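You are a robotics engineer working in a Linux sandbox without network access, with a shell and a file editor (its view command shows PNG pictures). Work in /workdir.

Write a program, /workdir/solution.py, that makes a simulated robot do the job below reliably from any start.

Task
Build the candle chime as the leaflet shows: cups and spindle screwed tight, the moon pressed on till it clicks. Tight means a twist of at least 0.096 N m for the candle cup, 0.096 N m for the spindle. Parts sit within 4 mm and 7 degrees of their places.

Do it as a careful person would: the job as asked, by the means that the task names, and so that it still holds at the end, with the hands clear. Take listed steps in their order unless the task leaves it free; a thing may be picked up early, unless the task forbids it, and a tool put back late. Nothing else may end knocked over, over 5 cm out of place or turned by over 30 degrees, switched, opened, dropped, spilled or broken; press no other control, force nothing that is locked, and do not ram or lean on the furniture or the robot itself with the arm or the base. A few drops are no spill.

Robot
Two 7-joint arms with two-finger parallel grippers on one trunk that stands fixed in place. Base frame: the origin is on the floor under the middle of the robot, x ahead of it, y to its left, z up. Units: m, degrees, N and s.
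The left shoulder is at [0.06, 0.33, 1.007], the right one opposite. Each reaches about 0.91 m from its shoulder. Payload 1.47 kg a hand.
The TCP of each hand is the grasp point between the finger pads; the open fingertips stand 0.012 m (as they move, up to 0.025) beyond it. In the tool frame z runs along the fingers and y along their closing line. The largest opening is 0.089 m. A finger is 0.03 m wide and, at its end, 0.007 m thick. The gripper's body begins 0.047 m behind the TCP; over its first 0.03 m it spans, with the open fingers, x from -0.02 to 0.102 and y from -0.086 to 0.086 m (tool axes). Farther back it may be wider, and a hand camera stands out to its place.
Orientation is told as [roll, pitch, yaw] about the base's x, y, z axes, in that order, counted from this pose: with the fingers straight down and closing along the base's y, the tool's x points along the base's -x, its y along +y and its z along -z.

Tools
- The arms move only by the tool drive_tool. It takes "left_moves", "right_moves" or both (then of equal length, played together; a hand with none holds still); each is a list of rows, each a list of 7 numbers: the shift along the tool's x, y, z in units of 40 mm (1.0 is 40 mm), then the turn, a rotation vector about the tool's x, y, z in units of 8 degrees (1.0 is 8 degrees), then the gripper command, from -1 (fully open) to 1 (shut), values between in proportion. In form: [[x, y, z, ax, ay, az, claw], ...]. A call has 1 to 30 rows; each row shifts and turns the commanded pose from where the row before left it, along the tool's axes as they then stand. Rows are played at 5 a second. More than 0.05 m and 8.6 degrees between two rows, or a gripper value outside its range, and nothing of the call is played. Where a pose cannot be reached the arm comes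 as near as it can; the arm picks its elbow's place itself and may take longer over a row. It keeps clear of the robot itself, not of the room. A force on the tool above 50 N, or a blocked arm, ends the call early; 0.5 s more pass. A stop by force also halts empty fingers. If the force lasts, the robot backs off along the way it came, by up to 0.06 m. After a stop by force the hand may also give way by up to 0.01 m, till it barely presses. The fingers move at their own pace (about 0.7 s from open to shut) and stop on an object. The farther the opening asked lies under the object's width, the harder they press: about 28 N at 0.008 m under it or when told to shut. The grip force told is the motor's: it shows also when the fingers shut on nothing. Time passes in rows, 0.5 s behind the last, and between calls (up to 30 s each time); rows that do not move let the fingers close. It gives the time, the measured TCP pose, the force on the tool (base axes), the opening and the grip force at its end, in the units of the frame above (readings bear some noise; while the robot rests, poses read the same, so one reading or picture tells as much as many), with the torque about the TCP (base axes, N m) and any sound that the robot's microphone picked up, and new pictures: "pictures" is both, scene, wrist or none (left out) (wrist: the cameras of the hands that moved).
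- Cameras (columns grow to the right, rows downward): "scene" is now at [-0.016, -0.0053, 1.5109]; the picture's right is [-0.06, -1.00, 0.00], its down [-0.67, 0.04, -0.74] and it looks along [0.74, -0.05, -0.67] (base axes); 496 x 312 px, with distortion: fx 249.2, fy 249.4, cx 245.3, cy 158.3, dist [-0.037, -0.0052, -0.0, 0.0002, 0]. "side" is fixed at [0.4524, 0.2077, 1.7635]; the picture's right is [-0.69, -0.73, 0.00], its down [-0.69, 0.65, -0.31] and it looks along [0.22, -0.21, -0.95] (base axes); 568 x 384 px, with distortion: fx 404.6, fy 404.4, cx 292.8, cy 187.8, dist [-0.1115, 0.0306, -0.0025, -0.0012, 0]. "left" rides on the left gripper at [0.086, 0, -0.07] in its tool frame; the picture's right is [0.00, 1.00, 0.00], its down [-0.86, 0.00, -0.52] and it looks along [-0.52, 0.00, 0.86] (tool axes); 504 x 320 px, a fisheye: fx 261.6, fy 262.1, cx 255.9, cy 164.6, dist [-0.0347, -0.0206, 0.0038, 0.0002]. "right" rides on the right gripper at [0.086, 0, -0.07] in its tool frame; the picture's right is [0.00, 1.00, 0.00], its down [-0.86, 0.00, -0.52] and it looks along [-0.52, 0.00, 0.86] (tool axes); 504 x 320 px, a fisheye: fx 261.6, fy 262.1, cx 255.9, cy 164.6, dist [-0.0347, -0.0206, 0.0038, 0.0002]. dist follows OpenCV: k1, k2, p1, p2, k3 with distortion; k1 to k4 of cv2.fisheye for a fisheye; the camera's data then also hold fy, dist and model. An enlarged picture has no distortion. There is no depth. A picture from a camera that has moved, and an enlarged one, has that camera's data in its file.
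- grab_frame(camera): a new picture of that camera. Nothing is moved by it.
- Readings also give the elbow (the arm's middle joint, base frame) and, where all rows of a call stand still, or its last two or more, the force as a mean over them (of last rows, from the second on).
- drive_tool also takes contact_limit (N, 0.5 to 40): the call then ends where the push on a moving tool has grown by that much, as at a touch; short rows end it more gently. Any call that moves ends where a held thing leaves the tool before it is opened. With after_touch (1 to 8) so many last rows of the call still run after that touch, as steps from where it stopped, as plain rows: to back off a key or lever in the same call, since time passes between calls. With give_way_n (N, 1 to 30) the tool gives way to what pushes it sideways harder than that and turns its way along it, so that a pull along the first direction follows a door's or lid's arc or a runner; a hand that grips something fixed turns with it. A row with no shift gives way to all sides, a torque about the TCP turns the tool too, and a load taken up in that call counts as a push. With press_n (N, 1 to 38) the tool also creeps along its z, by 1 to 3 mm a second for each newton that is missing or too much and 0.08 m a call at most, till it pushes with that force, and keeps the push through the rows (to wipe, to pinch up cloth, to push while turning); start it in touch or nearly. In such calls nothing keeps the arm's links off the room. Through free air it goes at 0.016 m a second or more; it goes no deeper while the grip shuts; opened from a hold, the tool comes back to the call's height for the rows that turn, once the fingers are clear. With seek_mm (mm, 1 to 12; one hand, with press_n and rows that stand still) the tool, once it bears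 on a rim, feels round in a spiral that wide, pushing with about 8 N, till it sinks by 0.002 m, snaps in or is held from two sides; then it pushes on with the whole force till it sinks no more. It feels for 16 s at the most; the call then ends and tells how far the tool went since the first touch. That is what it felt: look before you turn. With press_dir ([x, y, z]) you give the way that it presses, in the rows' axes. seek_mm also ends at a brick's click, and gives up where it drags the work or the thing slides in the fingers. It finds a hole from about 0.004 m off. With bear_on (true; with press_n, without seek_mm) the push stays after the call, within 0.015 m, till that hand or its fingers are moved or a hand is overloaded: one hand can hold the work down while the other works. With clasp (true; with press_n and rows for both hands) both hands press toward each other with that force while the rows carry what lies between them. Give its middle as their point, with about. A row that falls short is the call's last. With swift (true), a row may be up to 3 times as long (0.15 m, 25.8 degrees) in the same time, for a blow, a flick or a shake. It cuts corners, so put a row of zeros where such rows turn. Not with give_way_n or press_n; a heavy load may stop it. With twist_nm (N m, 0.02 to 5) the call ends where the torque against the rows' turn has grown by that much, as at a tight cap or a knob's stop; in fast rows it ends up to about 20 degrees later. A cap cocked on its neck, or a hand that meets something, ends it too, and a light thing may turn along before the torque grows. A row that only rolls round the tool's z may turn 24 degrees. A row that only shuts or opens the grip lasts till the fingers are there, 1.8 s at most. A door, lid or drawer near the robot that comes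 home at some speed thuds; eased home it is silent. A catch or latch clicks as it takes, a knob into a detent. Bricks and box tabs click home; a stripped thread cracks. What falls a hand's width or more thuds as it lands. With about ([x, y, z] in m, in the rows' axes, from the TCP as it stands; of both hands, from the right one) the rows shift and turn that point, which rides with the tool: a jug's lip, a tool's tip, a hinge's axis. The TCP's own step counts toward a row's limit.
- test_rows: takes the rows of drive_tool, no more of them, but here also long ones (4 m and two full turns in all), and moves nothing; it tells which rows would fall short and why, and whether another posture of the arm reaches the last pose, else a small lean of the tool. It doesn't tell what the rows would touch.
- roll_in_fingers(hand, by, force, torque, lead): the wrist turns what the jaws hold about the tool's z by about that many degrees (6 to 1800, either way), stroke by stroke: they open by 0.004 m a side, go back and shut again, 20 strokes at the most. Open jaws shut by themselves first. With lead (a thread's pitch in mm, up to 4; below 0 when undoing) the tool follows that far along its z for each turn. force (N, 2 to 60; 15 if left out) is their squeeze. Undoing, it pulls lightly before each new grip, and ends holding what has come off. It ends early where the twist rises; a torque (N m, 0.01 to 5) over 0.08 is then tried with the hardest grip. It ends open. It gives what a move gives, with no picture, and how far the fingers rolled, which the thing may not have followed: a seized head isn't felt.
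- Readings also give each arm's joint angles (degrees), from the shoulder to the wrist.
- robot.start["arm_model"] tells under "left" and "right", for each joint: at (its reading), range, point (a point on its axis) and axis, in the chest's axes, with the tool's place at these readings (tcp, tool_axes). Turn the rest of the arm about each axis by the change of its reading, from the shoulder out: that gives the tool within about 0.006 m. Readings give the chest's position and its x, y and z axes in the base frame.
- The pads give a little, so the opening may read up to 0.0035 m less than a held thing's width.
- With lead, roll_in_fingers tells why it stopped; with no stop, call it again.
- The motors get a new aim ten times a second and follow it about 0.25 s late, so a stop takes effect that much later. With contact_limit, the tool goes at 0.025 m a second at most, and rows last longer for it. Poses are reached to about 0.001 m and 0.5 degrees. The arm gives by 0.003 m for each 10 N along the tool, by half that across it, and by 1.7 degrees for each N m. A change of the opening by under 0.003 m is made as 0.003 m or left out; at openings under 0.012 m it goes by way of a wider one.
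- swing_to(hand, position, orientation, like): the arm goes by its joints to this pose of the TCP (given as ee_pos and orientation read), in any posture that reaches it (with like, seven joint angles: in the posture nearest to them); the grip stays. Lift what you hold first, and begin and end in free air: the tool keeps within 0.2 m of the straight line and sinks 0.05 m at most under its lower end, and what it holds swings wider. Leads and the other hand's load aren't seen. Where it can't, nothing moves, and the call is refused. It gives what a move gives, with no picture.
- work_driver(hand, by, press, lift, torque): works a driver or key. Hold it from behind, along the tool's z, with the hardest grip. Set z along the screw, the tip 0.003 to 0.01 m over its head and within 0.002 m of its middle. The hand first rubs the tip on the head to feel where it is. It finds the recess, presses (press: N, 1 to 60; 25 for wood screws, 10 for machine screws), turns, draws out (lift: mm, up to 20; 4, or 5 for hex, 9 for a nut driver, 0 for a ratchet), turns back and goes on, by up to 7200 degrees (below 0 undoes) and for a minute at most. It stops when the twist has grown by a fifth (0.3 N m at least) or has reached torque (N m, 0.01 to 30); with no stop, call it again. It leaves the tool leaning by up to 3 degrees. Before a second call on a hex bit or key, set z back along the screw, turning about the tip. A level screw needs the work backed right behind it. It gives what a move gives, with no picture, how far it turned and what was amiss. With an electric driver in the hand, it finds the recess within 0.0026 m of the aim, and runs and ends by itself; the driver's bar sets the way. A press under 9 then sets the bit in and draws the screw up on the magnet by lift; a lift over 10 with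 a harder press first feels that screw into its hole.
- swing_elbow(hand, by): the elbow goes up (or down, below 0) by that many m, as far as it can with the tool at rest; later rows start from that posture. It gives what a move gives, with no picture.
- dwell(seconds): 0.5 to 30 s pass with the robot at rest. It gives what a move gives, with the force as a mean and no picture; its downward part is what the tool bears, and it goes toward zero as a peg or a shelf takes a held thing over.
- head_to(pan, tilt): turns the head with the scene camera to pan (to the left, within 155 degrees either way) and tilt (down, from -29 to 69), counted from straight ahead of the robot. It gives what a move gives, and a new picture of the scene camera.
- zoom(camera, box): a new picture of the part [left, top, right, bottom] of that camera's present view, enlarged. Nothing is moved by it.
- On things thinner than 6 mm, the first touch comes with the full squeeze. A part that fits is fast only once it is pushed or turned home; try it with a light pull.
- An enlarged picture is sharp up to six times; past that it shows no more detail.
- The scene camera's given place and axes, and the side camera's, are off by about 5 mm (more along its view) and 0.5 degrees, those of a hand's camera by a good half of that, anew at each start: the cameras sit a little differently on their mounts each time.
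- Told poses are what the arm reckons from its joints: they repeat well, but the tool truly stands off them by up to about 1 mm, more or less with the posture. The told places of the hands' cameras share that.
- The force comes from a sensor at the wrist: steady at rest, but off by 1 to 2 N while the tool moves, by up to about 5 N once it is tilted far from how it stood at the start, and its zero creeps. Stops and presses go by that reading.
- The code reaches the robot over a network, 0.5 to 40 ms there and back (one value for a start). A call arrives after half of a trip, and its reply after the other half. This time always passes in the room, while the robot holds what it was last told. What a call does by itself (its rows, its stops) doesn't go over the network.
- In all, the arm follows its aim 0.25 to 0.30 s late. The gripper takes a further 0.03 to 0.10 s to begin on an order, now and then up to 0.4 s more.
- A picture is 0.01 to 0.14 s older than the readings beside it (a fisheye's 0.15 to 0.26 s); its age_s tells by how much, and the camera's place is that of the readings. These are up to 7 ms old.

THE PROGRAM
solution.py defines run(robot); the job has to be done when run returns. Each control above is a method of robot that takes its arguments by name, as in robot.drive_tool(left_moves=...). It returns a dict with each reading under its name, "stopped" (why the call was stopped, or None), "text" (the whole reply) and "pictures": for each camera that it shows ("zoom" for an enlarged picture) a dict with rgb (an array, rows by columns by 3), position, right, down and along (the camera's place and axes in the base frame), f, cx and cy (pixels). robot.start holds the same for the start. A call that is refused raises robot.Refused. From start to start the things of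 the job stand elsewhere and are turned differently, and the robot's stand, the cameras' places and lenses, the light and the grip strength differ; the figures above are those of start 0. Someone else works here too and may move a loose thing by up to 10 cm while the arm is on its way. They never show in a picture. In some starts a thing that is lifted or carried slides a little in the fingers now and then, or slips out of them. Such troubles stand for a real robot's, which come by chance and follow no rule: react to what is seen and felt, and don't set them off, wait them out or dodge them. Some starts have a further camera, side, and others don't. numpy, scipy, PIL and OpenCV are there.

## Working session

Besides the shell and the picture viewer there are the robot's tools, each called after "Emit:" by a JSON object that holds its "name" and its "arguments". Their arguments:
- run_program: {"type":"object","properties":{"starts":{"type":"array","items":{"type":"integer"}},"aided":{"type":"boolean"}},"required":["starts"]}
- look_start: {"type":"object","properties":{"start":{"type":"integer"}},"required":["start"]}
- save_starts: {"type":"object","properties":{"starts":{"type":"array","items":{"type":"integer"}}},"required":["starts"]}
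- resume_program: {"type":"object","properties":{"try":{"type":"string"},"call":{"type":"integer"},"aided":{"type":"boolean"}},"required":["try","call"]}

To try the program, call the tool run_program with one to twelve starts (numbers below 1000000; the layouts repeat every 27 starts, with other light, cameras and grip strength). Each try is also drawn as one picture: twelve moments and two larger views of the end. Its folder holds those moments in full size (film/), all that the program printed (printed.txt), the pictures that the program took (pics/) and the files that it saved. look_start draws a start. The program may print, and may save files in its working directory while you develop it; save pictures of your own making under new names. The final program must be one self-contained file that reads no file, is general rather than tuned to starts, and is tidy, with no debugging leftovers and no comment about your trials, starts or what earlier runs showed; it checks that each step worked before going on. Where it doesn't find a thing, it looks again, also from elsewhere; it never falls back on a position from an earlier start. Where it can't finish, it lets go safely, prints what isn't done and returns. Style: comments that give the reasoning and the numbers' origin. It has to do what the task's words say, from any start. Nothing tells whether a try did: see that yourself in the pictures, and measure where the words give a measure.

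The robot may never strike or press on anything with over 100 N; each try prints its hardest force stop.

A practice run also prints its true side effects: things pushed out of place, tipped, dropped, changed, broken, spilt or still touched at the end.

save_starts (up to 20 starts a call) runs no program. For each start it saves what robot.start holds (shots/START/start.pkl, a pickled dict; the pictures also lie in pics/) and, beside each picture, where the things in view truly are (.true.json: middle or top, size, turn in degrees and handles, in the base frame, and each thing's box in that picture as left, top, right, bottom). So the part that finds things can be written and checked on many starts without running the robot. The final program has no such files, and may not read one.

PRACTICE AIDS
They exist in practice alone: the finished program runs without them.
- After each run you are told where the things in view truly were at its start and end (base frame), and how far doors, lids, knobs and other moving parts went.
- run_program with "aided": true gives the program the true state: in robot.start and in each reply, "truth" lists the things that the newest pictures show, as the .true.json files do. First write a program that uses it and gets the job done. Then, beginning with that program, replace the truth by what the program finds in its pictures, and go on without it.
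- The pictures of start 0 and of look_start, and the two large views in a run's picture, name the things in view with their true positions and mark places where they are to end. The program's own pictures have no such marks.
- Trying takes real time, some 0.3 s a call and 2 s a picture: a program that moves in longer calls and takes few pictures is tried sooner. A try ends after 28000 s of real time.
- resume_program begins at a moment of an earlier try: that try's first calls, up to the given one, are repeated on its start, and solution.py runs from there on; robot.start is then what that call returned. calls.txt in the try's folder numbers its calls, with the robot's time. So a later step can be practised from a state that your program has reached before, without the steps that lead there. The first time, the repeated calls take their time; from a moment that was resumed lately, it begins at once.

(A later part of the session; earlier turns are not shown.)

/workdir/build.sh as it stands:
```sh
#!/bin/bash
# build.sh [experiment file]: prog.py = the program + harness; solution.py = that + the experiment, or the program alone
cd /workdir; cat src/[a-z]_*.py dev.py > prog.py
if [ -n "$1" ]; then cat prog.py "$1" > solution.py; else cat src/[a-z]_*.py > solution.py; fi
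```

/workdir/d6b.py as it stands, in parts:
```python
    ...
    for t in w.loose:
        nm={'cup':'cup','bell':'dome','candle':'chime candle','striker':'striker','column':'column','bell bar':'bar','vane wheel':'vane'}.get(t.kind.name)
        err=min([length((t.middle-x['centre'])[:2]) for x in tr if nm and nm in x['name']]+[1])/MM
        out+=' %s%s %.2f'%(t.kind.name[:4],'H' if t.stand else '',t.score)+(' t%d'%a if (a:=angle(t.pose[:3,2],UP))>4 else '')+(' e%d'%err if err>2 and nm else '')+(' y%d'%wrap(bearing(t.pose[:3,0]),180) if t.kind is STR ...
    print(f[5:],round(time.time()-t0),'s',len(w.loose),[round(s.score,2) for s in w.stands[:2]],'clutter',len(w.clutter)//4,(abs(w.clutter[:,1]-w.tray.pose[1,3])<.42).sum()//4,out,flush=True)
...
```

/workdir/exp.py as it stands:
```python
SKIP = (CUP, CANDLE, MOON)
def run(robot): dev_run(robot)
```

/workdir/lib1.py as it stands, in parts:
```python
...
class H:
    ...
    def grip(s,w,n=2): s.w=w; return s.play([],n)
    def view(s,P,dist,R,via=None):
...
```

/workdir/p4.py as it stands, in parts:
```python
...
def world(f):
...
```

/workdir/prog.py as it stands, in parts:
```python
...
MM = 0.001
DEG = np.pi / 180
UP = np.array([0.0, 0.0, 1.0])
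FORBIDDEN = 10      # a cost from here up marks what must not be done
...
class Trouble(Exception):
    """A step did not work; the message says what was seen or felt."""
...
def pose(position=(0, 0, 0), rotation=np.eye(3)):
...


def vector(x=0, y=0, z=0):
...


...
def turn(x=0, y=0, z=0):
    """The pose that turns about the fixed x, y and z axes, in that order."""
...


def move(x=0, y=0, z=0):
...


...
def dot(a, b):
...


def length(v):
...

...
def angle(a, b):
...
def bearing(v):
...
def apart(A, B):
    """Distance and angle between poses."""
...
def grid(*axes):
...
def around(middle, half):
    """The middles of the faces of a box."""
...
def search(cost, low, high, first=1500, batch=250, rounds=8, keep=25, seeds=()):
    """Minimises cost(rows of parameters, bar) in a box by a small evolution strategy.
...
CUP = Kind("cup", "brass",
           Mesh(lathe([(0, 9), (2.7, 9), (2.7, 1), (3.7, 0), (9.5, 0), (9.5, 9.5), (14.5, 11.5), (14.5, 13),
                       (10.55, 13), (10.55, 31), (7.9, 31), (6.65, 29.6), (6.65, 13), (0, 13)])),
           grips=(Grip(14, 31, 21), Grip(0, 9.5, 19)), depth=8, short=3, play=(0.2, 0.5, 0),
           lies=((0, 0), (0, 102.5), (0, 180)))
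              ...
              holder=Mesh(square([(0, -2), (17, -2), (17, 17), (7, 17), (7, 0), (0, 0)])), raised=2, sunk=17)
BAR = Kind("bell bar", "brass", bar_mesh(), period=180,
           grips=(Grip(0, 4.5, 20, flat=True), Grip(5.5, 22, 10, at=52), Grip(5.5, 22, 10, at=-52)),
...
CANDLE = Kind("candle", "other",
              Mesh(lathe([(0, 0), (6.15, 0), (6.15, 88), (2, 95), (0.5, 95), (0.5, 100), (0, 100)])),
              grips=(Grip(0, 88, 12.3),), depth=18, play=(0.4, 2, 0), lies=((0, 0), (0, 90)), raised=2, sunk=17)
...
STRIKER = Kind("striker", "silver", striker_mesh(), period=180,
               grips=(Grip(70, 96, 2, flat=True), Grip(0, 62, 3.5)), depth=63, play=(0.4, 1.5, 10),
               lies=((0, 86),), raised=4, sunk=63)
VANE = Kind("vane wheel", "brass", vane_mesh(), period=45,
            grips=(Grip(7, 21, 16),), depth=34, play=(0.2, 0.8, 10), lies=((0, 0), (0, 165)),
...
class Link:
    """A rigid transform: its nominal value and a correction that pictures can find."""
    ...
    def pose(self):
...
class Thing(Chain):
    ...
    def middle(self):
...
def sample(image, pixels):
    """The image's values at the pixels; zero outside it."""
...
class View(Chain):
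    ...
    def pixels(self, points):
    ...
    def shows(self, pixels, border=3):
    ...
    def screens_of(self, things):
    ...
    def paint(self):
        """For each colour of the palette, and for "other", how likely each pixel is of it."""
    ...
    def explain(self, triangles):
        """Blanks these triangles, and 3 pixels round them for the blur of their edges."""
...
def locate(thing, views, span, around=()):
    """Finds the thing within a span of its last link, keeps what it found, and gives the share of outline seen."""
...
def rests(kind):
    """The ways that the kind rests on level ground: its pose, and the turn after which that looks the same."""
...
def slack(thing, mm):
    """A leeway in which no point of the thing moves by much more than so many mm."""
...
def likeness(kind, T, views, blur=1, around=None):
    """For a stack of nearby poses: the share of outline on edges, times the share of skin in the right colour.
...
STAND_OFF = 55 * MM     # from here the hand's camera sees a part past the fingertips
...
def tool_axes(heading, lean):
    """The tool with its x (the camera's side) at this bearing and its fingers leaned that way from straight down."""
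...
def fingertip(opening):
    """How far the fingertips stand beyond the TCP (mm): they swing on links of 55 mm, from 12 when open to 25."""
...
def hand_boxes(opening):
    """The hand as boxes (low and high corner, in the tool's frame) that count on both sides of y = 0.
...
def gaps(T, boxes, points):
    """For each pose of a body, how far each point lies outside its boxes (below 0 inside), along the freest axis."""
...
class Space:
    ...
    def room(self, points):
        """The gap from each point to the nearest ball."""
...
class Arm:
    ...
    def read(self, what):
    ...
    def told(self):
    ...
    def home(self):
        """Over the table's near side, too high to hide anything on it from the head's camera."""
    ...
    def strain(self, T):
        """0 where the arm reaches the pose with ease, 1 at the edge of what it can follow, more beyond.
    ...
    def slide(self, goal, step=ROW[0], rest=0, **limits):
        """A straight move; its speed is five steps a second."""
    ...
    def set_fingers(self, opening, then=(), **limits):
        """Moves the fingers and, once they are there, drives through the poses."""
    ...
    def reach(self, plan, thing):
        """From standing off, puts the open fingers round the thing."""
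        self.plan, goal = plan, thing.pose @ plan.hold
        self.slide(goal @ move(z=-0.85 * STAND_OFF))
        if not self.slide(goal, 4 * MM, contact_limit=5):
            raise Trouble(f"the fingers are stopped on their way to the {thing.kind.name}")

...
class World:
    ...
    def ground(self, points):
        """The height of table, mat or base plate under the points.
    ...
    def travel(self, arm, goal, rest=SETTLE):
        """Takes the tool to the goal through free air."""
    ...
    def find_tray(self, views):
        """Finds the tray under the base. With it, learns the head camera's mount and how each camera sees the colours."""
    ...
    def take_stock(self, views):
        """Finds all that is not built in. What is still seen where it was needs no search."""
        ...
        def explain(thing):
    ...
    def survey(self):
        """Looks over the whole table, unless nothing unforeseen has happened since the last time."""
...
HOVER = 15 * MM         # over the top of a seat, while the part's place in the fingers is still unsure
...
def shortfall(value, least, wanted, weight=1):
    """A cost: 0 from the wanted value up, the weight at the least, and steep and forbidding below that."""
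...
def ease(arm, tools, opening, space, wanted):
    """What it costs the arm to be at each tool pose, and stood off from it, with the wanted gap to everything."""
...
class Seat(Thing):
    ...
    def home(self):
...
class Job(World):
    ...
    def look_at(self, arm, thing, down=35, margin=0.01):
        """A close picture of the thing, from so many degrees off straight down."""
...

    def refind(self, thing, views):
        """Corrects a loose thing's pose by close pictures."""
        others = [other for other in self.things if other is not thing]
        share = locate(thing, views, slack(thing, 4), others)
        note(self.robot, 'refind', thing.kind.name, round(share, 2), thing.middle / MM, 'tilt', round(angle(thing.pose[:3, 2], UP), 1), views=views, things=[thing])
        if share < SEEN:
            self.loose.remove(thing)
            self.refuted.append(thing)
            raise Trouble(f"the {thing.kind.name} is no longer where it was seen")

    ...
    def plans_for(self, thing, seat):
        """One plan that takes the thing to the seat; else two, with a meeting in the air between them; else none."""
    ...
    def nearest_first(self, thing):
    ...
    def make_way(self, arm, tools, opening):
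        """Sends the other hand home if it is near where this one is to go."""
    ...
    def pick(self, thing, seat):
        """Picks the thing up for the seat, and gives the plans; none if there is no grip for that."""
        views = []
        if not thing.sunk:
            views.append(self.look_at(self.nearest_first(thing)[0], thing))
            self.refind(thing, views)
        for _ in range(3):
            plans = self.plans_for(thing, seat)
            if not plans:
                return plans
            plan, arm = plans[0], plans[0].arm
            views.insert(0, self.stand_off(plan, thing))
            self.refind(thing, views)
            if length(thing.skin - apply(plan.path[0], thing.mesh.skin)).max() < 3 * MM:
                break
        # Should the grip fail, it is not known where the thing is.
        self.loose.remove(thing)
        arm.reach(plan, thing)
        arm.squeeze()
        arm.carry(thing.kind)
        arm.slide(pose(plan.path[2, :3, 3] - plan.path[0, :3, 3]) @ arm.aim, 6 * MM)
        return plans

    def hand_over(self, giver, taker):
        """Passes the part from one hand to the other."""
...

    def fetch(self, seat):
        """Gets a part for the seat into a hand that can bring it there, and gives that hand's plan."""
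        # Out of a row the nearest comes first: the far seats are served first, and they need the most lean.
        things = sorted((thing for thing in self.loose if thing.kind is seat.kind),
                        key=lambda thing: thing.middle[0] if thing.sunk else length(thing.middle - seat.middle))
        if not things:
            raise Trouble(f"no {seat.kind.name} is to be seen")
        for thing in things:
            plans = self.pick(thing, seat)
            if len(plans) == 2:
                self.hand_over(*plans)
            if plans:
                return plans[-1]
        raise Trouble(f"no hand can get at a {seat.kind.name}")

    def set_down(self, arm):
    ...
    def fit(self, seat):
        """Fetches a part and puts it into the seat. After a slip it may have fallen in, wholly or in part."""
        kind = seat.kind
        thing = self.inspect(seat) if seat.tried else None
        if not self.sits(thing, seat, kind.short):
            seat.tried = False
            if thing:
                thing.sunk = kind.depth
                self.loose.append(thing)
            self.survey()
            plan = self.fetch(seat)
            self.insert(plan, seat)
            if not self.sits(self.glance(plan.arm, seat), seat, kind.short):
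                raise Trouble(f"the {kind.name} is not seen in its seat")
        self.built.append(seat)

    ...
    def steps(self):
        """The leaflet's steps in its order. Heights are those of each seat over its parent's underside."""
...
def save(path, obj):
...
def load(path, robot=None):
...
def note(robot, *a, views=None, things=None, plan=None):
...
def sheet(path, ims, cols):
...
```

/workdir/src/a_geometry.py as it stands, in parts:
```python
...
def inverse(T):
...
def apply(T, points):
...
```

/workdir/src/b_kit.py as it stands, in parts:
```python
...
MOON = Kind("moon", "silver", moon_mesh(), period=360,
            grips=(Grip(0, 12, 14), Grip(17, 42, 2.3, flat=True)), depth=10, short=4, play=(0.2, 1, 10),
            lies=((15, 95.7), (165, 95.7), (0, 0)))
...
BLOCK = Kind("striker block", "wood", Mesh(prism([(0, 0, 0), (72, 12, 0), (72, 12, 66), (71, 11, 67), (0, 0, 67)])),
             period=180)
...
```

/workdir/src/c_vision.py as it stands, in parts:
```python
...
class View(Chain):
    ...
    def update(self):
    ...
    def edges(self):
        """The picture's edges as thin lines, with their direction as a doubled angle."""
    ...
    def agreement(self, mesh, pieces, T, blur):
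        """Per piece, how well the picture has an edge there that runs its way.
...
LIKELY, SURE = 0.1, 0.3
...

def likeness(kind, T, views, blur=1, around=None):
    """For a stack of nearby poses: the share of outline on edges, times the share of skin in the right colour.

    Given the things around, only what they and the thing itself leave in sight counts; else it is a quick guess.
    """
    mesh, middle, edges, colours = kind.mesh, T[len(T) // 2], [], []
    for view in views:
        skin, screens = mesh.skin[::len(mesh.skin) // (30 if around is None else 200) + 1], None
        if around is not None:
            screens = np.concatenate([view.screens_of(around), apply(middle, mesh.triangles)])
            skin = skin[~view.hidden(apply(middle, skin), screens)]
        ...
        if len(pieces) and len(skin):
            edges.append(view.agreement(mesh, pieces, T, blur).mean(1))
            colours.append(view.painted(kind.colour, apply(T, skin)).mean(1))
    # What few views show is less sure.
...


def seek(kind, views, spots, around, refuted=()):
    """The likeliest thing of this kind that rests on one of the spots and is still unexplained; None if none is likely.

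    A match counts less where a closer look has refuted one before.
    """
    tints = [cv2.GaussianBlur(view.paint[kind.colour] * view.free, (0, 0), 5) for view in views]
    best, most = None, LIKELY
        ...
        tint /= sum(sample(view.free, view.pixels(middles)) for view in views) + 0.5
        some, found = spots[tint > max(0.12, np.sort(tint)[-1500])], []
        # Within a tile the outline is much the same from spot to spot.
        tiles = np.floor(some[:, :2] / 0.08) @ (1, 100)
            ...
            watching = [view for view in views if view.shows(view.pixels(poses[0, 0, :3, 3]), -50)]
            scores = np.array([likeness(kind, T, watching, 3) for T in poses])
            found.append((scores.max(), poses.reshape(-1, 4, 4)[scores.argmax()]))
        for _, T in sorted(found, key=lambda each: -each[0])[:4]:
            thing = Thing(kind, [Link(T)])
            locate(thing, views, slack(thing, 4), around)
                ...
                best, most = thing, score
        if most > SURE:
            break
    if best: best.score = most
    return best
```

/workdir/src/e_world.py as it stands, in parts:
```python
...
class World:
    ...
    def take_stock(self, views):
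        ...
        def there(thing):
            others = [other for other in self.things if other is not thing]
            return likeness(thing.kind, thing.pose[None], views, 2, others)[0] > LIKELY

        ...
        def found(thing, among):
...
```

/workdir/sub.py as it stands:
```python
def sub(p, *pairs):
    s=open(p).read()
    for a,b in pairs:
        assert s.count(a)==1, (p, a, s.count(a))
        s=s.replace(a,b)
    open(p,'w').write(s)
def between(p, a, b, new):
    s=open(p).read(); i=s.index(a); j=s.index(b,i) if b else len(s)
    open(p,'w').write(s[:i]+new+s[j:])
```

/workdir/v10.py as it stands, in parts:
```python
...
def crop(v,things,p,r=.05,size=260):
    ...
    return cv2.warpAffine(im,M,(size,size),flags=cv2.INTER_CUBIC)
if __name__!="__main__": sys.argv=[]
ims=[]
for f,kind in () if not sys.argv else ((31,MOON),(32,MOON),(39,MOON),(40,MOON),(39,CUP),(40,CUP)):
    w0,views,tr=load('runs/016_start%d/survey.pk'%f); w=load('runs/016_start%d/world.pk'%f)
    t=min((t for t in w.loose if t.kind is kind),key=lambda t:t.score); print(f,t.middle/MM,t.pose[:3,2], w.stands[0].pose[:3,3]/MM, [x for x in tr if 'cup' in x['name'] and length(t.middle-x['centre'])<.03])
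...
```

```bash
cd /workdir; ./build.sh exp.py; cat > d8.py <<'E'
from prog import *
import sys,time
def prep(f):
    w,views,tr=load(f+'/survey.pk'); w.stands=[]; w.refuted=[]; w.loose=[]; w.surveyed=False
    for a in w.arms: a.plan=None
    for c,vs in zip((w.head,*[a.camera for a in w.arms]),(views[:3],views[3:5],views[5:])):
        c.palette={}
        for v in vs: v.palette=c.palette
    w.find_tray(views)
    return w,views,tr
def report(f,w,tr,t0):
    out=''
    for t in w.loose:
        nm={'cup':'cup','bell':'dome','candle':'chime candle','striker':'striker','column':'column','bell bar':'bar','vane wheel':'vane'}.get(t.kind.name)
        err=min([length((t.middle-x['centre'])[:2]) for x in tr if nm and nm in x['name']]+[1])/MM
        if t.kind in (CANDLE,STRIKER) and err<2: continue
        out+=' %s%s %.2f'%(t.kind.name[:4],'H' if t.sunk else '',t.score)+(' t%d'%a if (a:=angle(t.pose[:3,2],UP))>4 else '')+(' e%d'%err if err>2 and nm else '')+(' (%d %d b%d)'%(*t.middle[:2]/MM,bearing(t.pose[:3,2])) if a>30 else '')+','
    print(f[5:],round(time.time()-t0),'s',len(w.loose),'clutter',len(w.clutter)//4,out,flush=True)
if __name__=='__main__':
  for f in sys.argv[1:]:
    w,views,tr=prep(f); t0=time.time(); w.take_stock(views); report(f,w,tr,t0); save(f+'/world.pk',w)
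E
cat > d9.py <<'E'
from d8 import *
w,views,tr=prep('runs/016_start39')
print([ (x['name'],x['centre'],x.get('size')) for x in tr if 'cup' in x['name']])
for v in views: v.explain(v.screens_of([w.base]))
spots=w.spots(0.004); p=np.array([.509,-.252,.74])
spots=spots[length((spots-p)[:,:2])<.02]
print(w.table, np.unique(spots[:,2].round(4)), w.tray.pose[:3,3])
kind=CUP
tints = [cv2.GaussianBlur(view.paint[kind.colour] * view.free, (0, 0), 5) for view in views]
for rest,period in rests(kind):
    middles = spots + (rest @ (0, 0, kind.mesh.middle[2], 1))[2] * UP
    tint = sum(sample(image, view.pixels(middles)) for view, image in zip(views, tints))
    tint /= sum(sample(view.free, view.pixels(middles)) for view in views) + 0.5
    print('tint max',tint.max())
    yaws = np.arange(0, max(period, 1), min(20, 6 * MM / kind.mesh.radius / DEG))
    poses = pose(spots) @ turn(z=yaws[:, None]) @ rest
    watching = [view for view in views if view.shows(view.pixels(p), -50)]
    for blur in (3,2,1.5):
        scores = np.array([likeness(kind, T, watching, blur) for T in poses])
        print(blur,[(int(y),round(float(s),2)) for y,s in zip(yaws,scores.max(1))])
    for k in np.argsort(-scores.max(1))[:5]:
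        T=poses[k,scores[k].argmax()]; t=Thing(kind,[Link(T)]); sh=locate(t,views,slack(t,4),[w.base])
        print('  yaw',int(yaws[k]),T[:3,3]/MM,'->',t.middle/MM,t.pose[:3,2],round(sh,2),likeness(kind,t.pose[None],views,around=[w.base]))
E
OMP_NUM_THREADS=1 python d9.py
```

```text
[('candle cup', [0.79, 0.344, 0.764], [0.029, 0.029, 0.031]), ('candle cup', [0.516, 0.033, 0.755], [0.029, 0.029, 0.031]), ('candle cup', [0.66, -0.124, 0.764], [0.029, 0.029, 0.031])]
0.7384628887426095 [0.74] [0.7  0.01 0.75]
tint max 0.8280646
3 [(0, 0.13)]
2 [(0, 0.12)]
1.5 [(0, 0.1)]
  yaw 0 [ 503.36 -253.62  738.46] -> [ 503.62 -252.54  748.71] [-0.27  0.1   0.96] 0.52 [0.17]
tint max 0.8294874
3 [(0, 0.11), (18, 0.12), (36, 0.14), (54, 0.14), (73, 0.15), (91, 0.18), (109, 0.15), (128, 0.11), (146, 0.1), (164, 0.11), (183, 0.13), (201, 0.11), (219, 0.13), (237, 0.12), (256, 0.14), (274, 0.15), (292, 0.13), (311, 0.08), (329, 0.08), (347, 0.1)]
2 [(0, 0.1), (18, 0.1), (36, 0.12), (54, 0.12), (73, 0.12), (91, 0.17), (109, 0.13), (128, 0.11), (146, 0.08), (164, 0.09), (183, 0.11), (201, 0.09), (219, 0.11), (237, 0.1), (256, 0.13), (274, 0.14), (292, 0.12), (311, 0.07), (329, 0.07), (347, 0.09)]
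1.5 [(0, 0.08), (18, 0.09), (36, 0.1), (54, 0.1), (73, 0.11), (91, 0.15), (109, 0.12), (128, 0.1), (146, 0.07), (164, 0.08), (183, 0.1), (201, 0.08), (219, 0.1), (237, 0.09), (256, 0.11), (274, 0.13), (292, 0.11), (311, 0.07), (329, 0.07), (347, 0.08)]
  yaw 91 [ 496.24 -254.04  755.39] -> [ 511.18 -251.72  749.09] [ 0.98  0.07 -0.2 ] 0.62 [0.22]
  yaw 274 [ 522.44 -252.34  755.39] -> [ 508.37 -252.79  750.93] [-0.98 -0.08 -0.2 ] 0.77 [0.33]
  yaw 109 [ 497.14 -258.76  755.39] -> [ 509.58 -252.93  749.64] [ 0.95  0.22 -0.22] 0.56 [0.18]
  yaw 73 [ 496.86 -249.26  755.39] -> [ 510.93 -252.13  748.91] [ 0.97  0.04 -0.22] 0.62 [0.23]
  yaw 292 [ 525.28 -247.64  755.39] -> [ 508.42 -252.8   750.95] [-0.98 -0.09 -0.2 ] 0.78 [0.32]
tint max 0.8280646
3 [(0, 0.17)]
2 [(0, 0.15)]
1.5 [(0, 0.12)]
  yaw 0 [ 515.31 -253.56  769.46] -> [ 513.9  -252.7   745.21] [-0.17 -0.07 -0.98] 0.55 [0.14]
```

```bash
cd /workdir; python - <<'E'
from sub import *
sub('src/c_vision.py',
('''def likeness(kind, T, views, blur=1, around=None):
    """For a stack of nearby poses: the share of outline on edges, times the share of skin in the right colour.

    Given''','''def likeness(kind, T, views, blur=MM, around=None):
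    """For a stack of nearby poses: the share of outline within a blur of edges, times that of skin in the right colour.

    Given'''),
('''            edges.append(view.agreement(mesh, pieces, T, blur).mean(1))
''','''            pixels = int(np.clip(np.rint(blur * view.f / length(middle[:3, 3] - view.eye)), 1, 12))
            edges.append(view.agreement(mesh, pieces, T, pixels).mean(1))
'''),
('''def seek(kind, views, spots, around, refuted=()):
    """The likeliest thing of this kind that rests on one of the spots and is still unexplained; None if none is likely.

    A match counts less where a closer look has refuted one before.
''','''def seek(kind, views, spots, around, refuted=(), enough=SURE):
    """The likeliest thing of this kind that rests on one of the spots and is still unexplained; None if none is likely.

    A match counts less where a closer look has refuted one before. Once one is likely enough, no other rest is tried.
'''),
('''        some, found = spots[tint > max(0.12, np.sort(tint)[-1500])], []
''','''        some, found = spots[tint > max(0.12, np.sort(tint)[-1500:][0])], []
'''),
('''            scores = np.array([likeness(kind, T, watching, 3) for T in poses])
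            found.append((scores.max(), poses.reshape(-1, 4, 4)[scores.argmax()]))
        for _, T in sorted(found, key=lambda each: -each[0])[:4]:
''','''            scores = np.array([likeness(kind, T, watching, 3 * MM) for T in poses])
            # Every turn that beats its neighbours stays in: by this quick guess, the part's mirror image may be ahead.
            peaks = scores.max(1)
            for k in np.flatnonzero((peaks >= np.roll(peaks, 1)) & (peaks >= np.roll(peaks, -1))):
                found.append((peaks[k], poses[k, scores[k].argmax()]))
        for _, T in sorted(found, key=lambda each: -each[0])[:6 if period else 4]:
'''),
('''        if most > SURE:
''','''        if most > enough:
'''))
sub('src/e_world.py',('thing.pose[None], views, 2, others)','thing.pose[None], views, 2 * MM, others)'))
E
./build.sh exp.py; export OMP_NUM_THREADS=1; (python d8.py runs/016_start{39,31,27,28,29,32} > o1.txt 2>&1 & python d8.py runs/016_start{40,33,34,35,36,38} > o2.txt 2>&1; wait); cat o1.txt o2.txt
```

```text
016_start39 40 s 19 clutter 263  vaneH 0.54, starH 0.52, bell 0.42, coluH 0.23, spin 0.42, cup 0.48, cup 0.37, cup 0.31, cup 0.33 t101 e198 (508 -252 b-175), bell 0.35 t4, bell 0.31 t27 e2, moon 0.33 t94 (759 -324 b83),
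016_start31 46 s 19 clutter 266  vaneH 0.51, starH 0.51, bell 0.41, coluH 0.21, spin 0.42, cup 0.54, cup 0.45 e164, cup 0.35, cup 0.33, bell 0.35 t8, bell 0.19 t25 e221, moon 0.25 t87 (738 -377 b6),
016_start27 39 s 19 clutter 264  striH 0.66 e58, vaneH 0.54, starH 0.52, bell 0.41, coluH 0.21, spin 0.41, cup 0.52, cup 0.45, cup 0.40, cup 0.35, bell 0.39 t6, bell 0.29 t4, moon 0.42 t93 (641 -248 b-157),
016_start28 42 s 19 clutter 265  vaneH 0.52, starH 0.49, bell 0.41, coluH 0.22, spin 0.40, cup 0.46 e130, cup 0.48, cup 0.46, cup 0.46, bell 0.34 t8, bell 0.31 t21, moon 0.24,
016_start29 42 s 19 clutter 263  vaneH 0.53, starH 0.52, bell 0.41, coluH 0.25, spin 0.42, cup 0.55 e102, cup 0.52, cup 0.47, cup 0.35, bell 0.25 t29, bell 0.24 t4, moon 0.42 t92 (578 -279 b160),
016_start32 40 s 19 clutter 262  vaneH 0.52, starH 0.51, bell 0.41, coluH 0.23, spin 0.42, cup 0.54, cup 0.48, cup 0.46 e199, cup 0.35, bell 0.39, bell 0.27 t19, moon 0.30 t94 (738 -358 b3),
016_start40 47 s 19 clutter 263  vaneH 0.55, starH 0.48, bell 0.40, coluH 0.20, spin 0.41, cup 0.40, cup 0.39, cup 0.35, cup 0.21 t100 e95 (504 -394 b-176), bell 0.33 t4 e2, bell 0.21 t4 e2, moon 0.16 t95 (693 -433 b9),
016_start33 45 s 19 clutter 263  striH 0.65 e59, vaneH 0.54, starH 0.52, bell 0.42, coluH 0.22, spin 0.41, cup 0.53, cup 0.47, cup 0.47, cup 0.41, bell 0.32 t5, bell 0.23 t5, moon 0.20 t5,
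016_start34 44 s 19 clutter 264  vaneH 0.53, starH 0.48, bell 0.41, coluH 0.24, spin 0.38, cup 0.48, cup 0.46 e111, cup 0.39, cup 0.35, bell 0.37 t7, bell 0.26 t22, moon 0.27,
016_start35 36 s 19 clutter 300  striH 0.64 e60, vaneH 0.54, starH 0.50, bell 0.42, coluH 0.19, spin 0.43, cup 0.56, cup 0.52, cup 0.48, cup 0.44, bell 0.35, bell 0.23 t7 e3, moon 0.35 t95 (654 -359 b-60),
016_start36 43 s 19 clutter 266  striH 0.62 e2, vaneH 0.54, starH 0.49, bell 0.41, coluH 0.19, spin 0.44, cup 0.52, cup 0.51 e63, cup 0.49, cup 0.36 e2, bell 0.44 t4, bell 0.22 t31 e2 (526 -267 b164), moon 0.21 t93 (551 -398 b42),
016_start38 41 s 19 clutter 263  vaneH 0.53, starH 0.49, bell 0.42, coluH 0.22, spin 0.39, cup 0.40, cup 0.40, cup 0.35, cup 0.34 e201, bell 0.42, bell 0.38 t4, moon 0.27,
```

```bash
cd /workdir; cat v10.py | head -20; cat > d10.py <<'E'
from d8 import *
from v10 import crop
ims=[]
for f in sys.argv[1:]:
    w0,views,tr=load(f+'/survey.pk'); w=load(f+'/world.pk')
    w0.head.mount.correction=w.head.mount.correction
    m=[t for t in w.loose if t.kind is MOON][0]; p=m.middle
    b=[s for s in w.stands if s.kind is BLOCK][0]
    print(f,'moon in block frame',apply(inverse(b.pose),p[None])[0]/MM,'block',b.pose[:3,3]/MM,bearing(b.pose[:3,0]),'tray',w.tray.pose[:3,3]/MM)
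    for v in views: v.update()
    vs=[v for v in views if v.shows(v.pixels(p))]
    ims+=[crop(v,[m],p,.07,330) for v in (vs[0],vs[-2],vs[-1])]
sheet('o.png',ims,6)
E
OMP_NUM_THREADS=1 python d10.py runs/016_start{31,32,39,40,35,36}
```

```text
from prog import *
import sys
def crop(v,things,p,r=.05,size=260):
    im=draw(v,things,scale=1) if things else v.rgb; c=v.pixels(p); s=r*v.f/length(p-v.eye)
    M=np.array([[size/2/s,0,size/2-c[0]*size/2/s],[0,size/2/s,size/2-c[1]*size/2/s]])
    return cv2.warpAffine(im,M,(size,size),flags=cv2.INTER_CUBIC)
if __name__!="__main__": sys.argv=[]
ims=[]
for f,kind in () if not sys.argv else ((31,MOON),(32,MOON),(39,MOON),(40,MOON),(39,CUP),(40,CUP)):
    w0,views,tr=load('runs/016_start%d/survey.pk'%f); w=load('runs/016_start%d/world.pk'%f)
    t=min((t for t in w.loose if t.kind is kind),key=lambda t:t.score); print(f,t.middle/MM,t.pose[:3,2], w.stands[0].pose[:3,3]/MM, [x for x in tr if 'cup' in x['name'] and length(t.middle-x['centre'])<.03])
    vs=[v for v in views[3:] if v.shows(v.pixels(t.middle))][:2]
    ims.append([crop(v,[],t.middle) for v in (vs+views[:1])[:2]])
if ims: sheet('o.png',[i[0] for i in ims]+[i[1] for i in ims],6)Traceback (most recent call last):
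  File "/workdir/d10.py", line 13, in <module>
    sheet('o.png',ims,6)
    ~~~~~^^^^^^^^^^^^^^^
  File "/workdir/prog.py", line 2065, in sheet
    h, w = max(i.shape[0] for i in ims), max(i.shape[1] for i in ims)
           ~~~^^^^^^^^^^^^^^^^^^^^^^^^^
ValueError: max() iterable argument is empty
```

View /workdir/o.png

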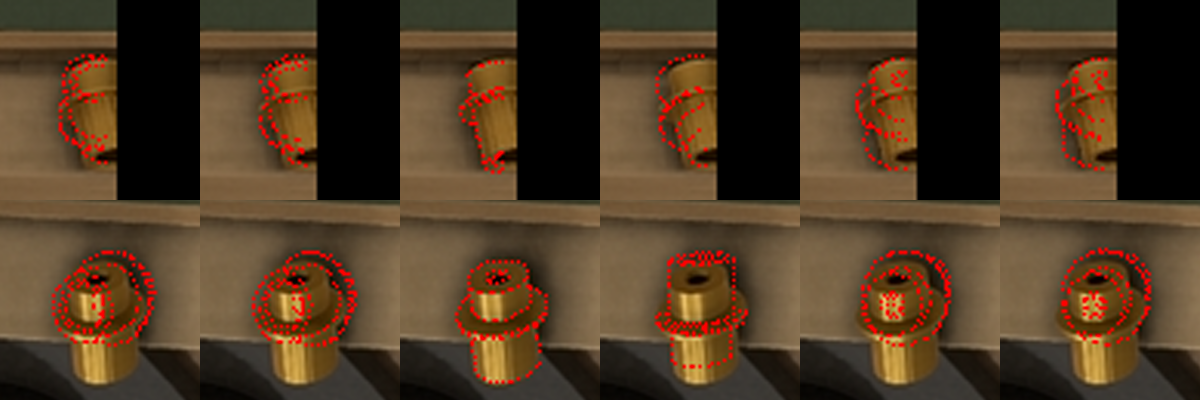

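```bash
cd /workdir; head -6 v10.py > crop.py; sed -i 's/from v10 import/from crop import/' d10.py; OMP_NUM_THREADS=1 python d10.py runs/016_start{31,32,39,40,35,36}
```

```text
runs/016_start31 moon in block frame [-96.27   2.93   8.35] block [ 642.51 -374.57  747.89] -179.8215294537421 tray [702.02 -39.45 747.33]
runs/016_start32 moon in block frame [95.83 16.2   5.68] block [ 642.72 -374.49  745.98] 0.11847025411572569 tray [701.78 -39.42 745.84]
runs/016_start39 moon in block frame [-115.69   -0.39    6.97] block [ 643.6  -324.95  746.74] -179.86365381837444 tray [702.16  10.3  747.46]
runs/016_start40 moon in block frame [-50.58 -40.75   6.61] block [ 643.25 -474.67  747.29] -179.75261154949288 tray [ 701.91 -139.11  747.69]
runs/016_start35 moon in block frame [ -11.44 -116.38    7.16] block [ 642.23 -475.78  746.4 ] 179.77570380746948 tray [ 701.98 -140.48  746.77]
runs/016_start36 moon in block frame [-91.79  76.27   6.76] block [ 643.98 -474.67  747.46] 0.28995369855336417 tray [ 701.94 -139.26  748.57]
```

View /workdir/o.png

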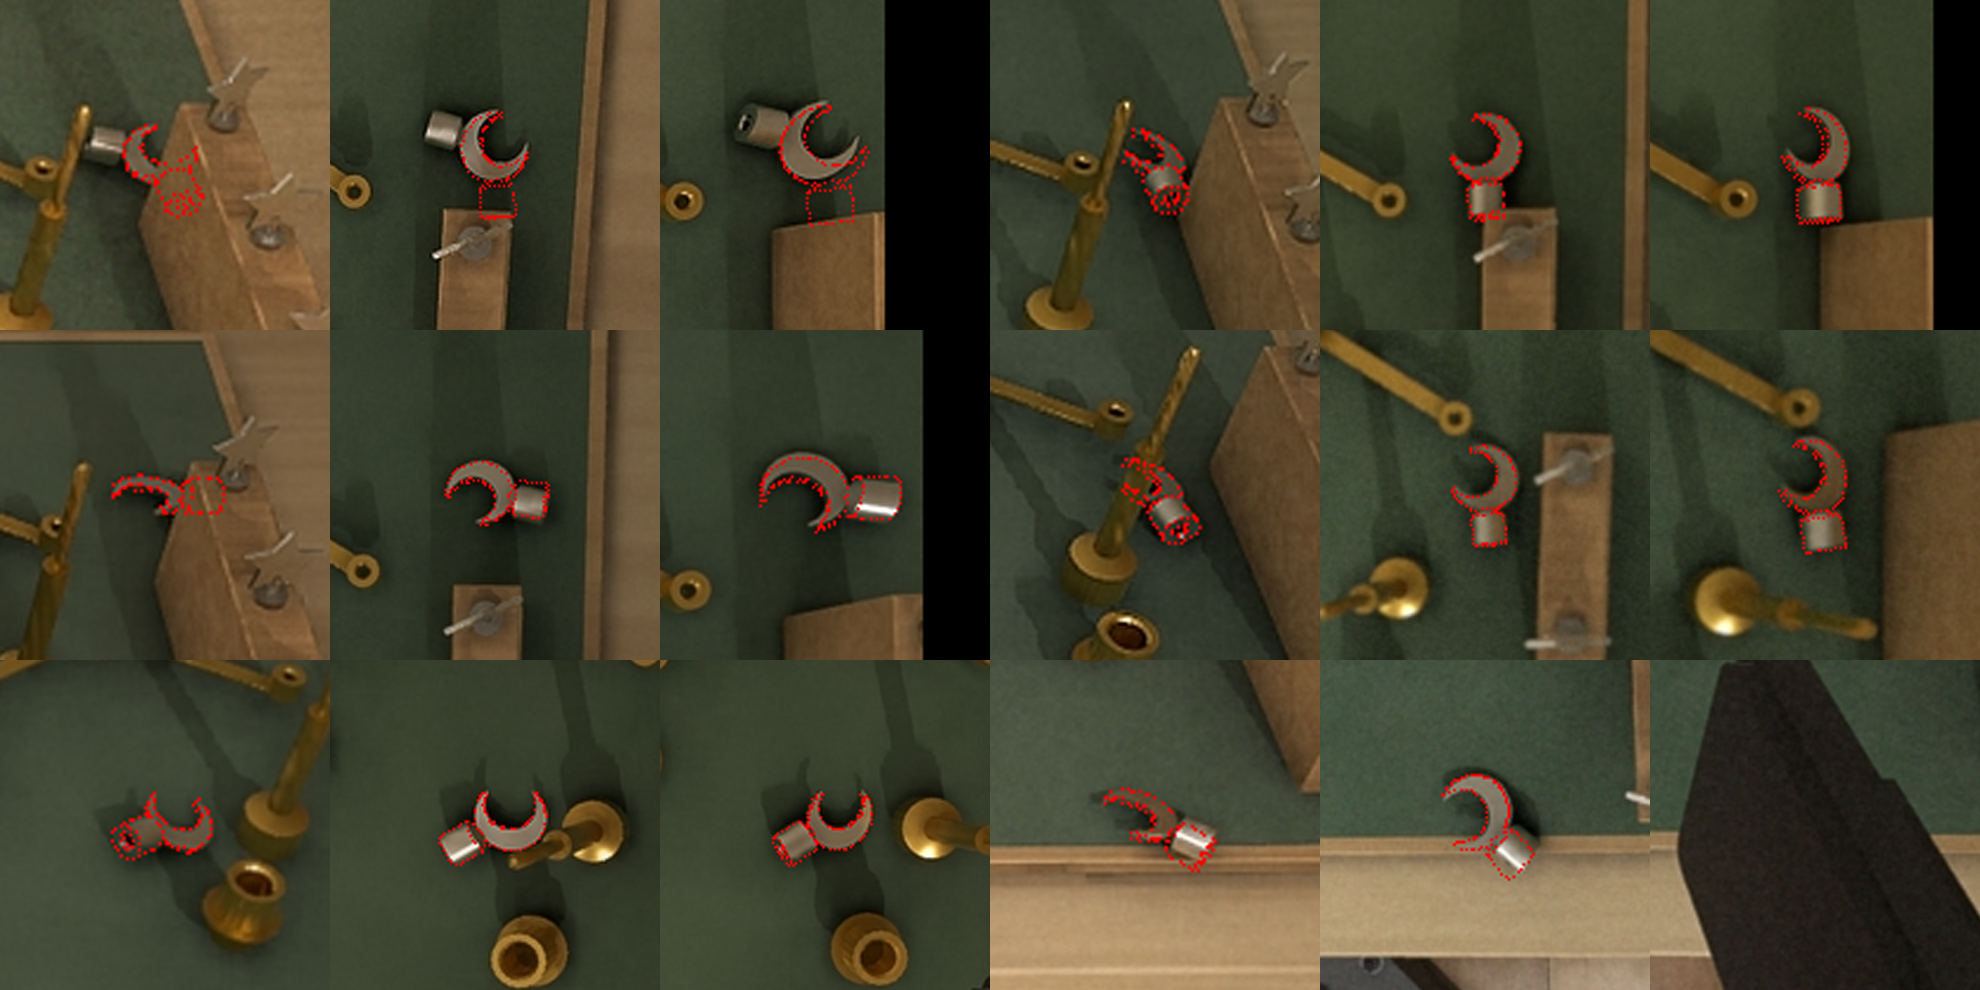

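```bash
cd /workdir; python - <<'E'
from sub import *
s=open('src/f_plan.py').read()
s+='''

def plan_nudge(arm, thing, space):
    """The straight push with the shut fingertips that leaves the thing the most room: its cost, first and last tool pose."""
    skin, tip = thing.skin[::len(thing.mesh.skin) // 40], fingertip(0) * MM
    floor = space.ground(thing.middle[None])[0]
    corners = vector(*grid((-15, 15), (-7.5, 7.5)).T) * MM

    def decode(rows):
        way, back, far, heading, lean, tilt = rows.T
        ahead, axes = turn(z=way)[:, :3, 0], tool_axes(heading, lean) @ turn(x=tilt)
        tips = thing.middle - ahead * back[:, None]
        tips[:, 2] = floor + HOVER / 2 - apply(axes, corners)[..., 2].min(1)
        return pose(tips) @ axes @ move(z=-tip), ahead, far[:, None] * ahead

    def cost(rows, _):
        start, ahead, push = decode(rows)
        gap = gaps(move(z=-HOVER / 2) @ start, hand_boxes(0), skin).min(1)
        moved = push - ahead * gap[:, None]
        # What counts is room over the thing, where the hand's body will be; and to push with the fingers' broad side.
        goal = thing.middle + moved
        total = shortfall(gap, 2 * MM, 5 * MM) - np.minimum(space.room(goal + 0.06 * UP), 0.12) / 0.02
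        total += 2 * arm.strain(pose(goal) @ tool_axes(0, 0)) + dot(start[:, :3, 0], ahead) ** 2
        for share in (0, 0.25, 0.5, 0.75, 1):
            points = skin + share * moved[:, None]
            total += FORBIDDEN * (space.room(points).min(1) < min(space.room(skin).min() - MM, 5 * MM))
            total += ease(arm, pose(share * push) @ start, 0, space, 6 * MM) / 2
        # It must end well on the ground that it lies on; on the bare table, whose edge is not known, no nearer the robot.
        rim = goal[:, None] + around(0, thing.mesh.radius)
        return total + FORBIDDEN * ((abs(space.ground(rim) - floor) > MM).any(1) | (goal[:, 0] < min(thing.middle[0], arm.home[0, 3])))

    rows, value = search(cost, (-180, 0.01, 0.03, -180, -20, -30), (180, 0.02 + thing.mesh.radius, 0.1, 180, 45, 30),
                         first=3000, rounds=12)
    start, _, push = decode(rows[None])
    return value, start[0], pose(push[0]) @ start[0]
'''
open('src/f_plan.py','w').write(s)
sub('src/g_job.py',
('''    def refind(self, thing, views):
''','''    def recognise(self, thing, views):
        """From afar, a part can be mistaken for itself lying another way: tries all ways again on close pictures."""
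        others, spots = [other for other in self.things if other is not thing], self.spots(0.003)
        locate(thing, views, slack(thing, 4), others)
        rival = seek(thing.kind, views, spots[length((spots - thing.middle)[:, :2]) < 0.025], others, enough=1)
        was = likeness(thing.kind, thing.pose[None], views, around=others)[0]
        note(self.robot, 'recognise', thing.kind.name, round(was, 2), thing.pose[:3, 2], *((round(rival.score, 2), rival.pose[:3, 2]) if rival else ()))
        if rival and likeness(thing.kind, rival.pose[None], views, around=others)[0] > 1.2 * was:
            thing.links = rival.links
        self.refind(thing, views)

    def refind(self, thing, views):
'''),
('''            views.append(self.look_at(self.nearest_first(thing)[0], thing))
            self.refind(thing, views)
''','''            views.append(self.look_at(self.nearest_first(thing)[0], thing, margin=0.025))
            self.recognise(thing, views)
'''),
('''    def fetch(self, seat):
        """Gets a part for the seat into a hand that can bring it there, and gives that hand's plan."""
        # Out of a row the nearest comes first: the far seats are served first, and they need the most lean.
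        things = sorted((thing for thing in self.loose if thing.kind is seat.kind),
                        key=lambda thing: thing.middle[0] if thing.sunk else length(thing.middle - seat.middle))
        if not things:
            raise Trouble(f"no {seat.kind.name} is to be seen")
        for thing in things:
            plans = self.pick(thing, seat)
            if len(plans) == 2:
                self.hand_over(*plans)
            if plans:
                return plans[-1]
        raise Trouble(f"no hand can get at a {seat.kind.name}")
''','''    def nudge(self, thing):
        """Pushes a loose part along the ground, away from what keeps the hands off it."""
        space = self.space([thing.middle], without=[thing])
        (cost, start, end), arm = min(((plan_nudge(arm, thing, space), arm) for arm in self.arms), key=lambda each: each[0][0])
        note(self.robot, 'nudge', arm.name, round(cost, 1), start[:3, 3] / MM, end[:3, 3] / MM, start[:3, 2])
        if thing.sunk or cost > FORBIDDEN / 2:
            raise Trouble(f"no hand can get at the {thing.kind.name}")
        over = start @ move(z=-STAND_OFF)
        self.make_way(arm, np.array([start, end, over]), 0)
        arm.set_fingers(0)
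        self.travel(arm, over, rest=0)
        self.loose.remove(thing)
        self.surveyed = False
        # The ground is felt for, since a thin part gives the fingertips only a millimetre or two to push on.
        arm.slide(start, 5 * MM, contact_limit=5)
        arm.slide(move(z=-HOVER) @ start, MM, contact_limit=2)
        if arm.told[2, 3] < start[2, 3] - HOVER / 4:
            arm.slide(move(z=1.5 * MM) @ arm.told, rest=1)
            arm.slide(move(z=arm.aim[2, 3] - end[2, 3]) @ end, 4 * MM, contact_limit=6)
        arm.slide(arm.aim @ move(z=-STAND_OFF), 10 * MM)

    def fetch(self, seat):
        """Gets a part for the seat into a hand that can bring it there, and gives that hand's plan."""
        for _ in range(3):
            self.survey()
            # Out of a row the nearest comes first: the far seats are served first, and they need the most lean.
            things = sorted((thing for thing in self.loose if thing.kind is seat.kind),
                            key=lambda thing: thing.middle[0] if thing.sunk else length(thing.middle - seat.middle))
            if not things:
                raise Trouble(f"no {seat.kind.name} is to be seen")
            for thing in things:
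                plans = self.pick(thing, seat)
                if len(plans) == 2:
                    self.hand_over(*plans)
                if plans:
                    return plans[-1]
            self.nudge(things[0])
        raise Trouble(f"no hand can get at a {seat.kind.name}")
'''),
('''            self.survey()
            plan = self.fetch(seat)
''','''            plan = self.fetch(seat)
'''))
sub('src/d_arm.py',
('''        if not self.slide(goal, 4 * MM, contact_limit=5):
''','''        # A touch in the last 3 mm, on the ground or on a shoulder of the part, still leaves a good grip.
        if not self.slide(goal, 4 * MM, contact_limit=5) and apart(self.told, goal)[0] > 3 * MM:
'''))
E
./build.sh exp.py; cat > p5.py <<'E'
from prog import *
import sys,time,os
KINDS=[k for k in os.environ.get('K','').split(',') if k]
for f in sys.argv[1:]:
    w=load(f+'/world.pk'); w.__class__=Job; print(f)
    if '31' in f:
        m=[t for t in w.loose if t.kind is MOON][0]; rest=list(rests(MOON))
        for r,_ in rest[:2]: print((r[:3,0],r[:3,2]))
        m.links=[Link(move(.748,-.367,w.table+.009)@turn(z=-20.6)@rest[1][0])]; print(m.pose[:3,2],m.pose[:3,0])
    for step,s,*_ in w.steps():
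        if step!=w.fit: continue
        t=min((t for t in w.loose if t.kind is s.kind),key=lambda t:t.middle[0] if t.sunk else length(t.middle-s.middle))
        if s.kind.name in KINDS and (s.kind is not CUP or t.pose[2,2]<.9):
          for k in range(3):
            t0=time.time(); print(s.kind.name,(t.middle/MM).round(),'axis',t.pose[:3,2])
            ps=w.plans_for(t,s); print('  =>',len(ps),'%.0fs'%(time.time()-t0), *([(ps[0].path[-1][:3,3]/MM).round(),[(ps[0].path[-1]@p.hold)[:3,2] for p in ps]] if len(ps)==2 else []),flush=True)
            if ps: break
            t0=time.time(); sp=w.space([t.middle],without=[t]); c,a,b=plan_nudge(w.nearest_first(t)[0],t,sp)
            print('nudge %.1f'%c,a[:3,3]/MM,b[:3,3]/MM,a[:3,2],a[:3,0],'%.0fs'%(time.time()-t0),flush=True)
            if c>5: break
            t.links=[Link(pose((b-a)[:3,3]*.9)@t.pose)]
        w.loose.remove(t); w.built.append(s)
E
export OMP_NUM_THREADS=1 K=moon,cup; (python p5.py runs/016_start{39,31} > o1.txt 2>&1 & python p5.py runs/016_start{40,32} > o2.txt 2>&1; wait); cat o1.txt o2.txt | grep -v '^## plan [a-z]*$'
```

```text
runs/016_start39
cup [ 508. -253.  751.] axis [-0.98 -0.08 -0.2 ]
## plan cup left w 21 cost 1.5 lean -34 head [   4. -149.] centre [ 0.   0.  26.3] op 37
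  => 1 23s
moon [ 759. -324.  753.] axis [ 0.11  0.99 -0.07]
  => 0 43s
nudge -2.5 [ 774.92 -347.92  783.9 ] [ 723.7  -262.02  783.9 ] [ 0.25 -0.52 -0.82] [ 0.9  -0.2   0.39] 5s
moon [ 713. -247.  753.] axis [ 0.11  0.99 -0.07]
## plan moon right w 14 cost 1.3 lean 89 head [84. 84.] centre [0.  0.  7.5] op 27
## plan moon left w 2.3 cost 0.9 lean 65 head [-90. -90.] centre [-7.1  0.  33.1] op 16
  => 2 37s [569. 208. 824.] [array([ 0.03,  0.42, -0.91]), array([-0.17, -0.75, -0.64])]
runs/016_start31
(array([ 0.97, -0.03,  0.26]), array([ 0. , -1. , -0.1]))
(array([-0.97, -0.03,  0.26]), array([ 0. , -1. , -0.1]))
[-0.35 -0.93 -0.1 ] [-0.91  0.32  0.26]
moon [ 748. -367.  753.] axis [-0.35 -0.93 -0.1 ]
## plan moon right w 14 cost 2.0 lean 95 head [-111. -111.] centre [0.  0.  4.2] op 26
## plan moon left w 2.3 cost 1.0 lean 70 head [-90. -90.] centre [-6.7  0.  32.6] op 15
  => 2 45s [643. 179. 865.] [array([ 0.71, -0.01, -0.7 ]), array([-0.15, -0.8 , -0.58])]
runs/016_start40
cup [ 504. -395.  752.] axis [-0.98 -0.06 -0.19]
## plan cup right w 21 cost 2.6 lean 95 head [-174. -174.] centre [ 0.   0.  22.3] op 34
## plan cup right w 19 cost 2.2 lean -75 head [9. 9.] centre [0.  0.  3.1] op 30
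## plan cup left w 21 cost 0.1 lean 14 head [-28. -28.] centre [ 0.   0.  24.7] op 35
  => 2 51s [ 588. -134.  825.] [array([-0.36,  0.72, -0.6 ]), array([ 0.02, -0.62, -0.79])]
moon [ 694. -434.  754.] axis [ 0.98  0.17 -0.09]
  => 0 53s
nudge -2.3 [ 727.73 -438.76  783.99] [ 635.46 -400.18  783.99] [ 0.04 -0.39 -0.92] [ 0.54  0.78 -0.31] 6s
moon [ 611. -399.  754.] axis [ 0.98  0.17 -0.09]
## plan moon right w 14 cost 1.3 lean 89 head [10. 10.] centre [0.  0.  7.5] op 27
## plan moon left w 2.3 cost 1.9 lean 58 head [-70. -70.] centre [-7.1  0.  33. ] op 16
  => 2 50s [622. 117. 824.] [array([-0.08,  0.55, -0.83]), array([-0.15, -0.61, -0.78])]
runs/016_start32
moon [ 739. -358.  752.] axis [ 1.    0.05 -0.08]
  => 0 52s
nudge -4.1 [ 751.44 -376.75  778.85] [ 703.63 -288.92  778.85] [ 0.15 -0.48 -0.86] [ 0.93  0.38 -0.05] 5s
moon [ 695. -279.  752.] axis [ 1.    0.05 -0.08]
## plan moon right w 14 cost 1.1 lean 88 head [3. 3.] centre [0.  0.  7.8] op 28
## plan moon left w 2.3 cost 1.2 lean 66 head [-89. -89.] centre [-7.1  0.  33.4] op 14
  => 2 40s [578. 167. 824.] [array([-0.07,  0.48, -0.88]), array([-0.21, -0.7 , -0.68])]
```

```bash
cd /workdir; python - <<'E'
from sub import *
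between('src/f_plan.py',"        total = shortfall(gap, 2 * MM, 5 * MM) - np","        # It must end well",
'''        total = shortfall(gap, 2 * MM, 5 * MM) + shortfall(space.room(goal + 0.06 * UP), 0.02, 0.12, 6)
        total += 2 * arm.strain(pose(goal) @ tool_axes(0, 0)) + dot(start[:, :3, 0], ahead) ** 2
        shares = np.linspace(0, 1, 5)
        total += np.max([ease(arm, pose(share * push) @ start, 0, space, 6 * MM) for share in shares], 0)
        room = np.min([space.room(skin + share * moved[:, None]).min(1) for share in shares], 0)
        total += FORBIDDEN * (room < min(space.room(skin).min() - MM, 5 * MM))
''')
sub('src/g_job.py',('cost > FORBIDDEN / 2','cost >= FORBIDDEN'))
E
echo 'SKIP = (CUP, CANDLE, BELL)
def run(robot): dev_run(robot)' > exp.py; ./build.sh exp.py; export OMP_NUM_THREADS=1 K=moon; python p5.py runs/016_start32 | grep -v '^## plan [a-z]*$'
```

```text
runs/016_start32
moon [ 739. -358.  752.] axis [ 1.    0.05 -0.08]
  => 0 47s
nudge 1.0 [ 749.4  -377.15  779.61] [ 701.66 -289.28  779.61] [ 0.13 -0.27 -0.95] [0.97 0.24 0.06] 5s
moon [ 696. -279.  752.] axis [ 1.    0.05 -0.08]
## plan moon right w 14 cost 1.1 lean 88 head [3. 3.] centre [0.  0.  7.6] op 27
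## plan moon left w 2.3 cost 1.6 lean 42 head [-66. -66.] centre [-7.1  0.  34.1] op 16
  => 2 46s [565. 173. 821.] [array([-0.1 ,  0.44, -0.89]), array([-0.19, -0.78, -0.6 ])]
```

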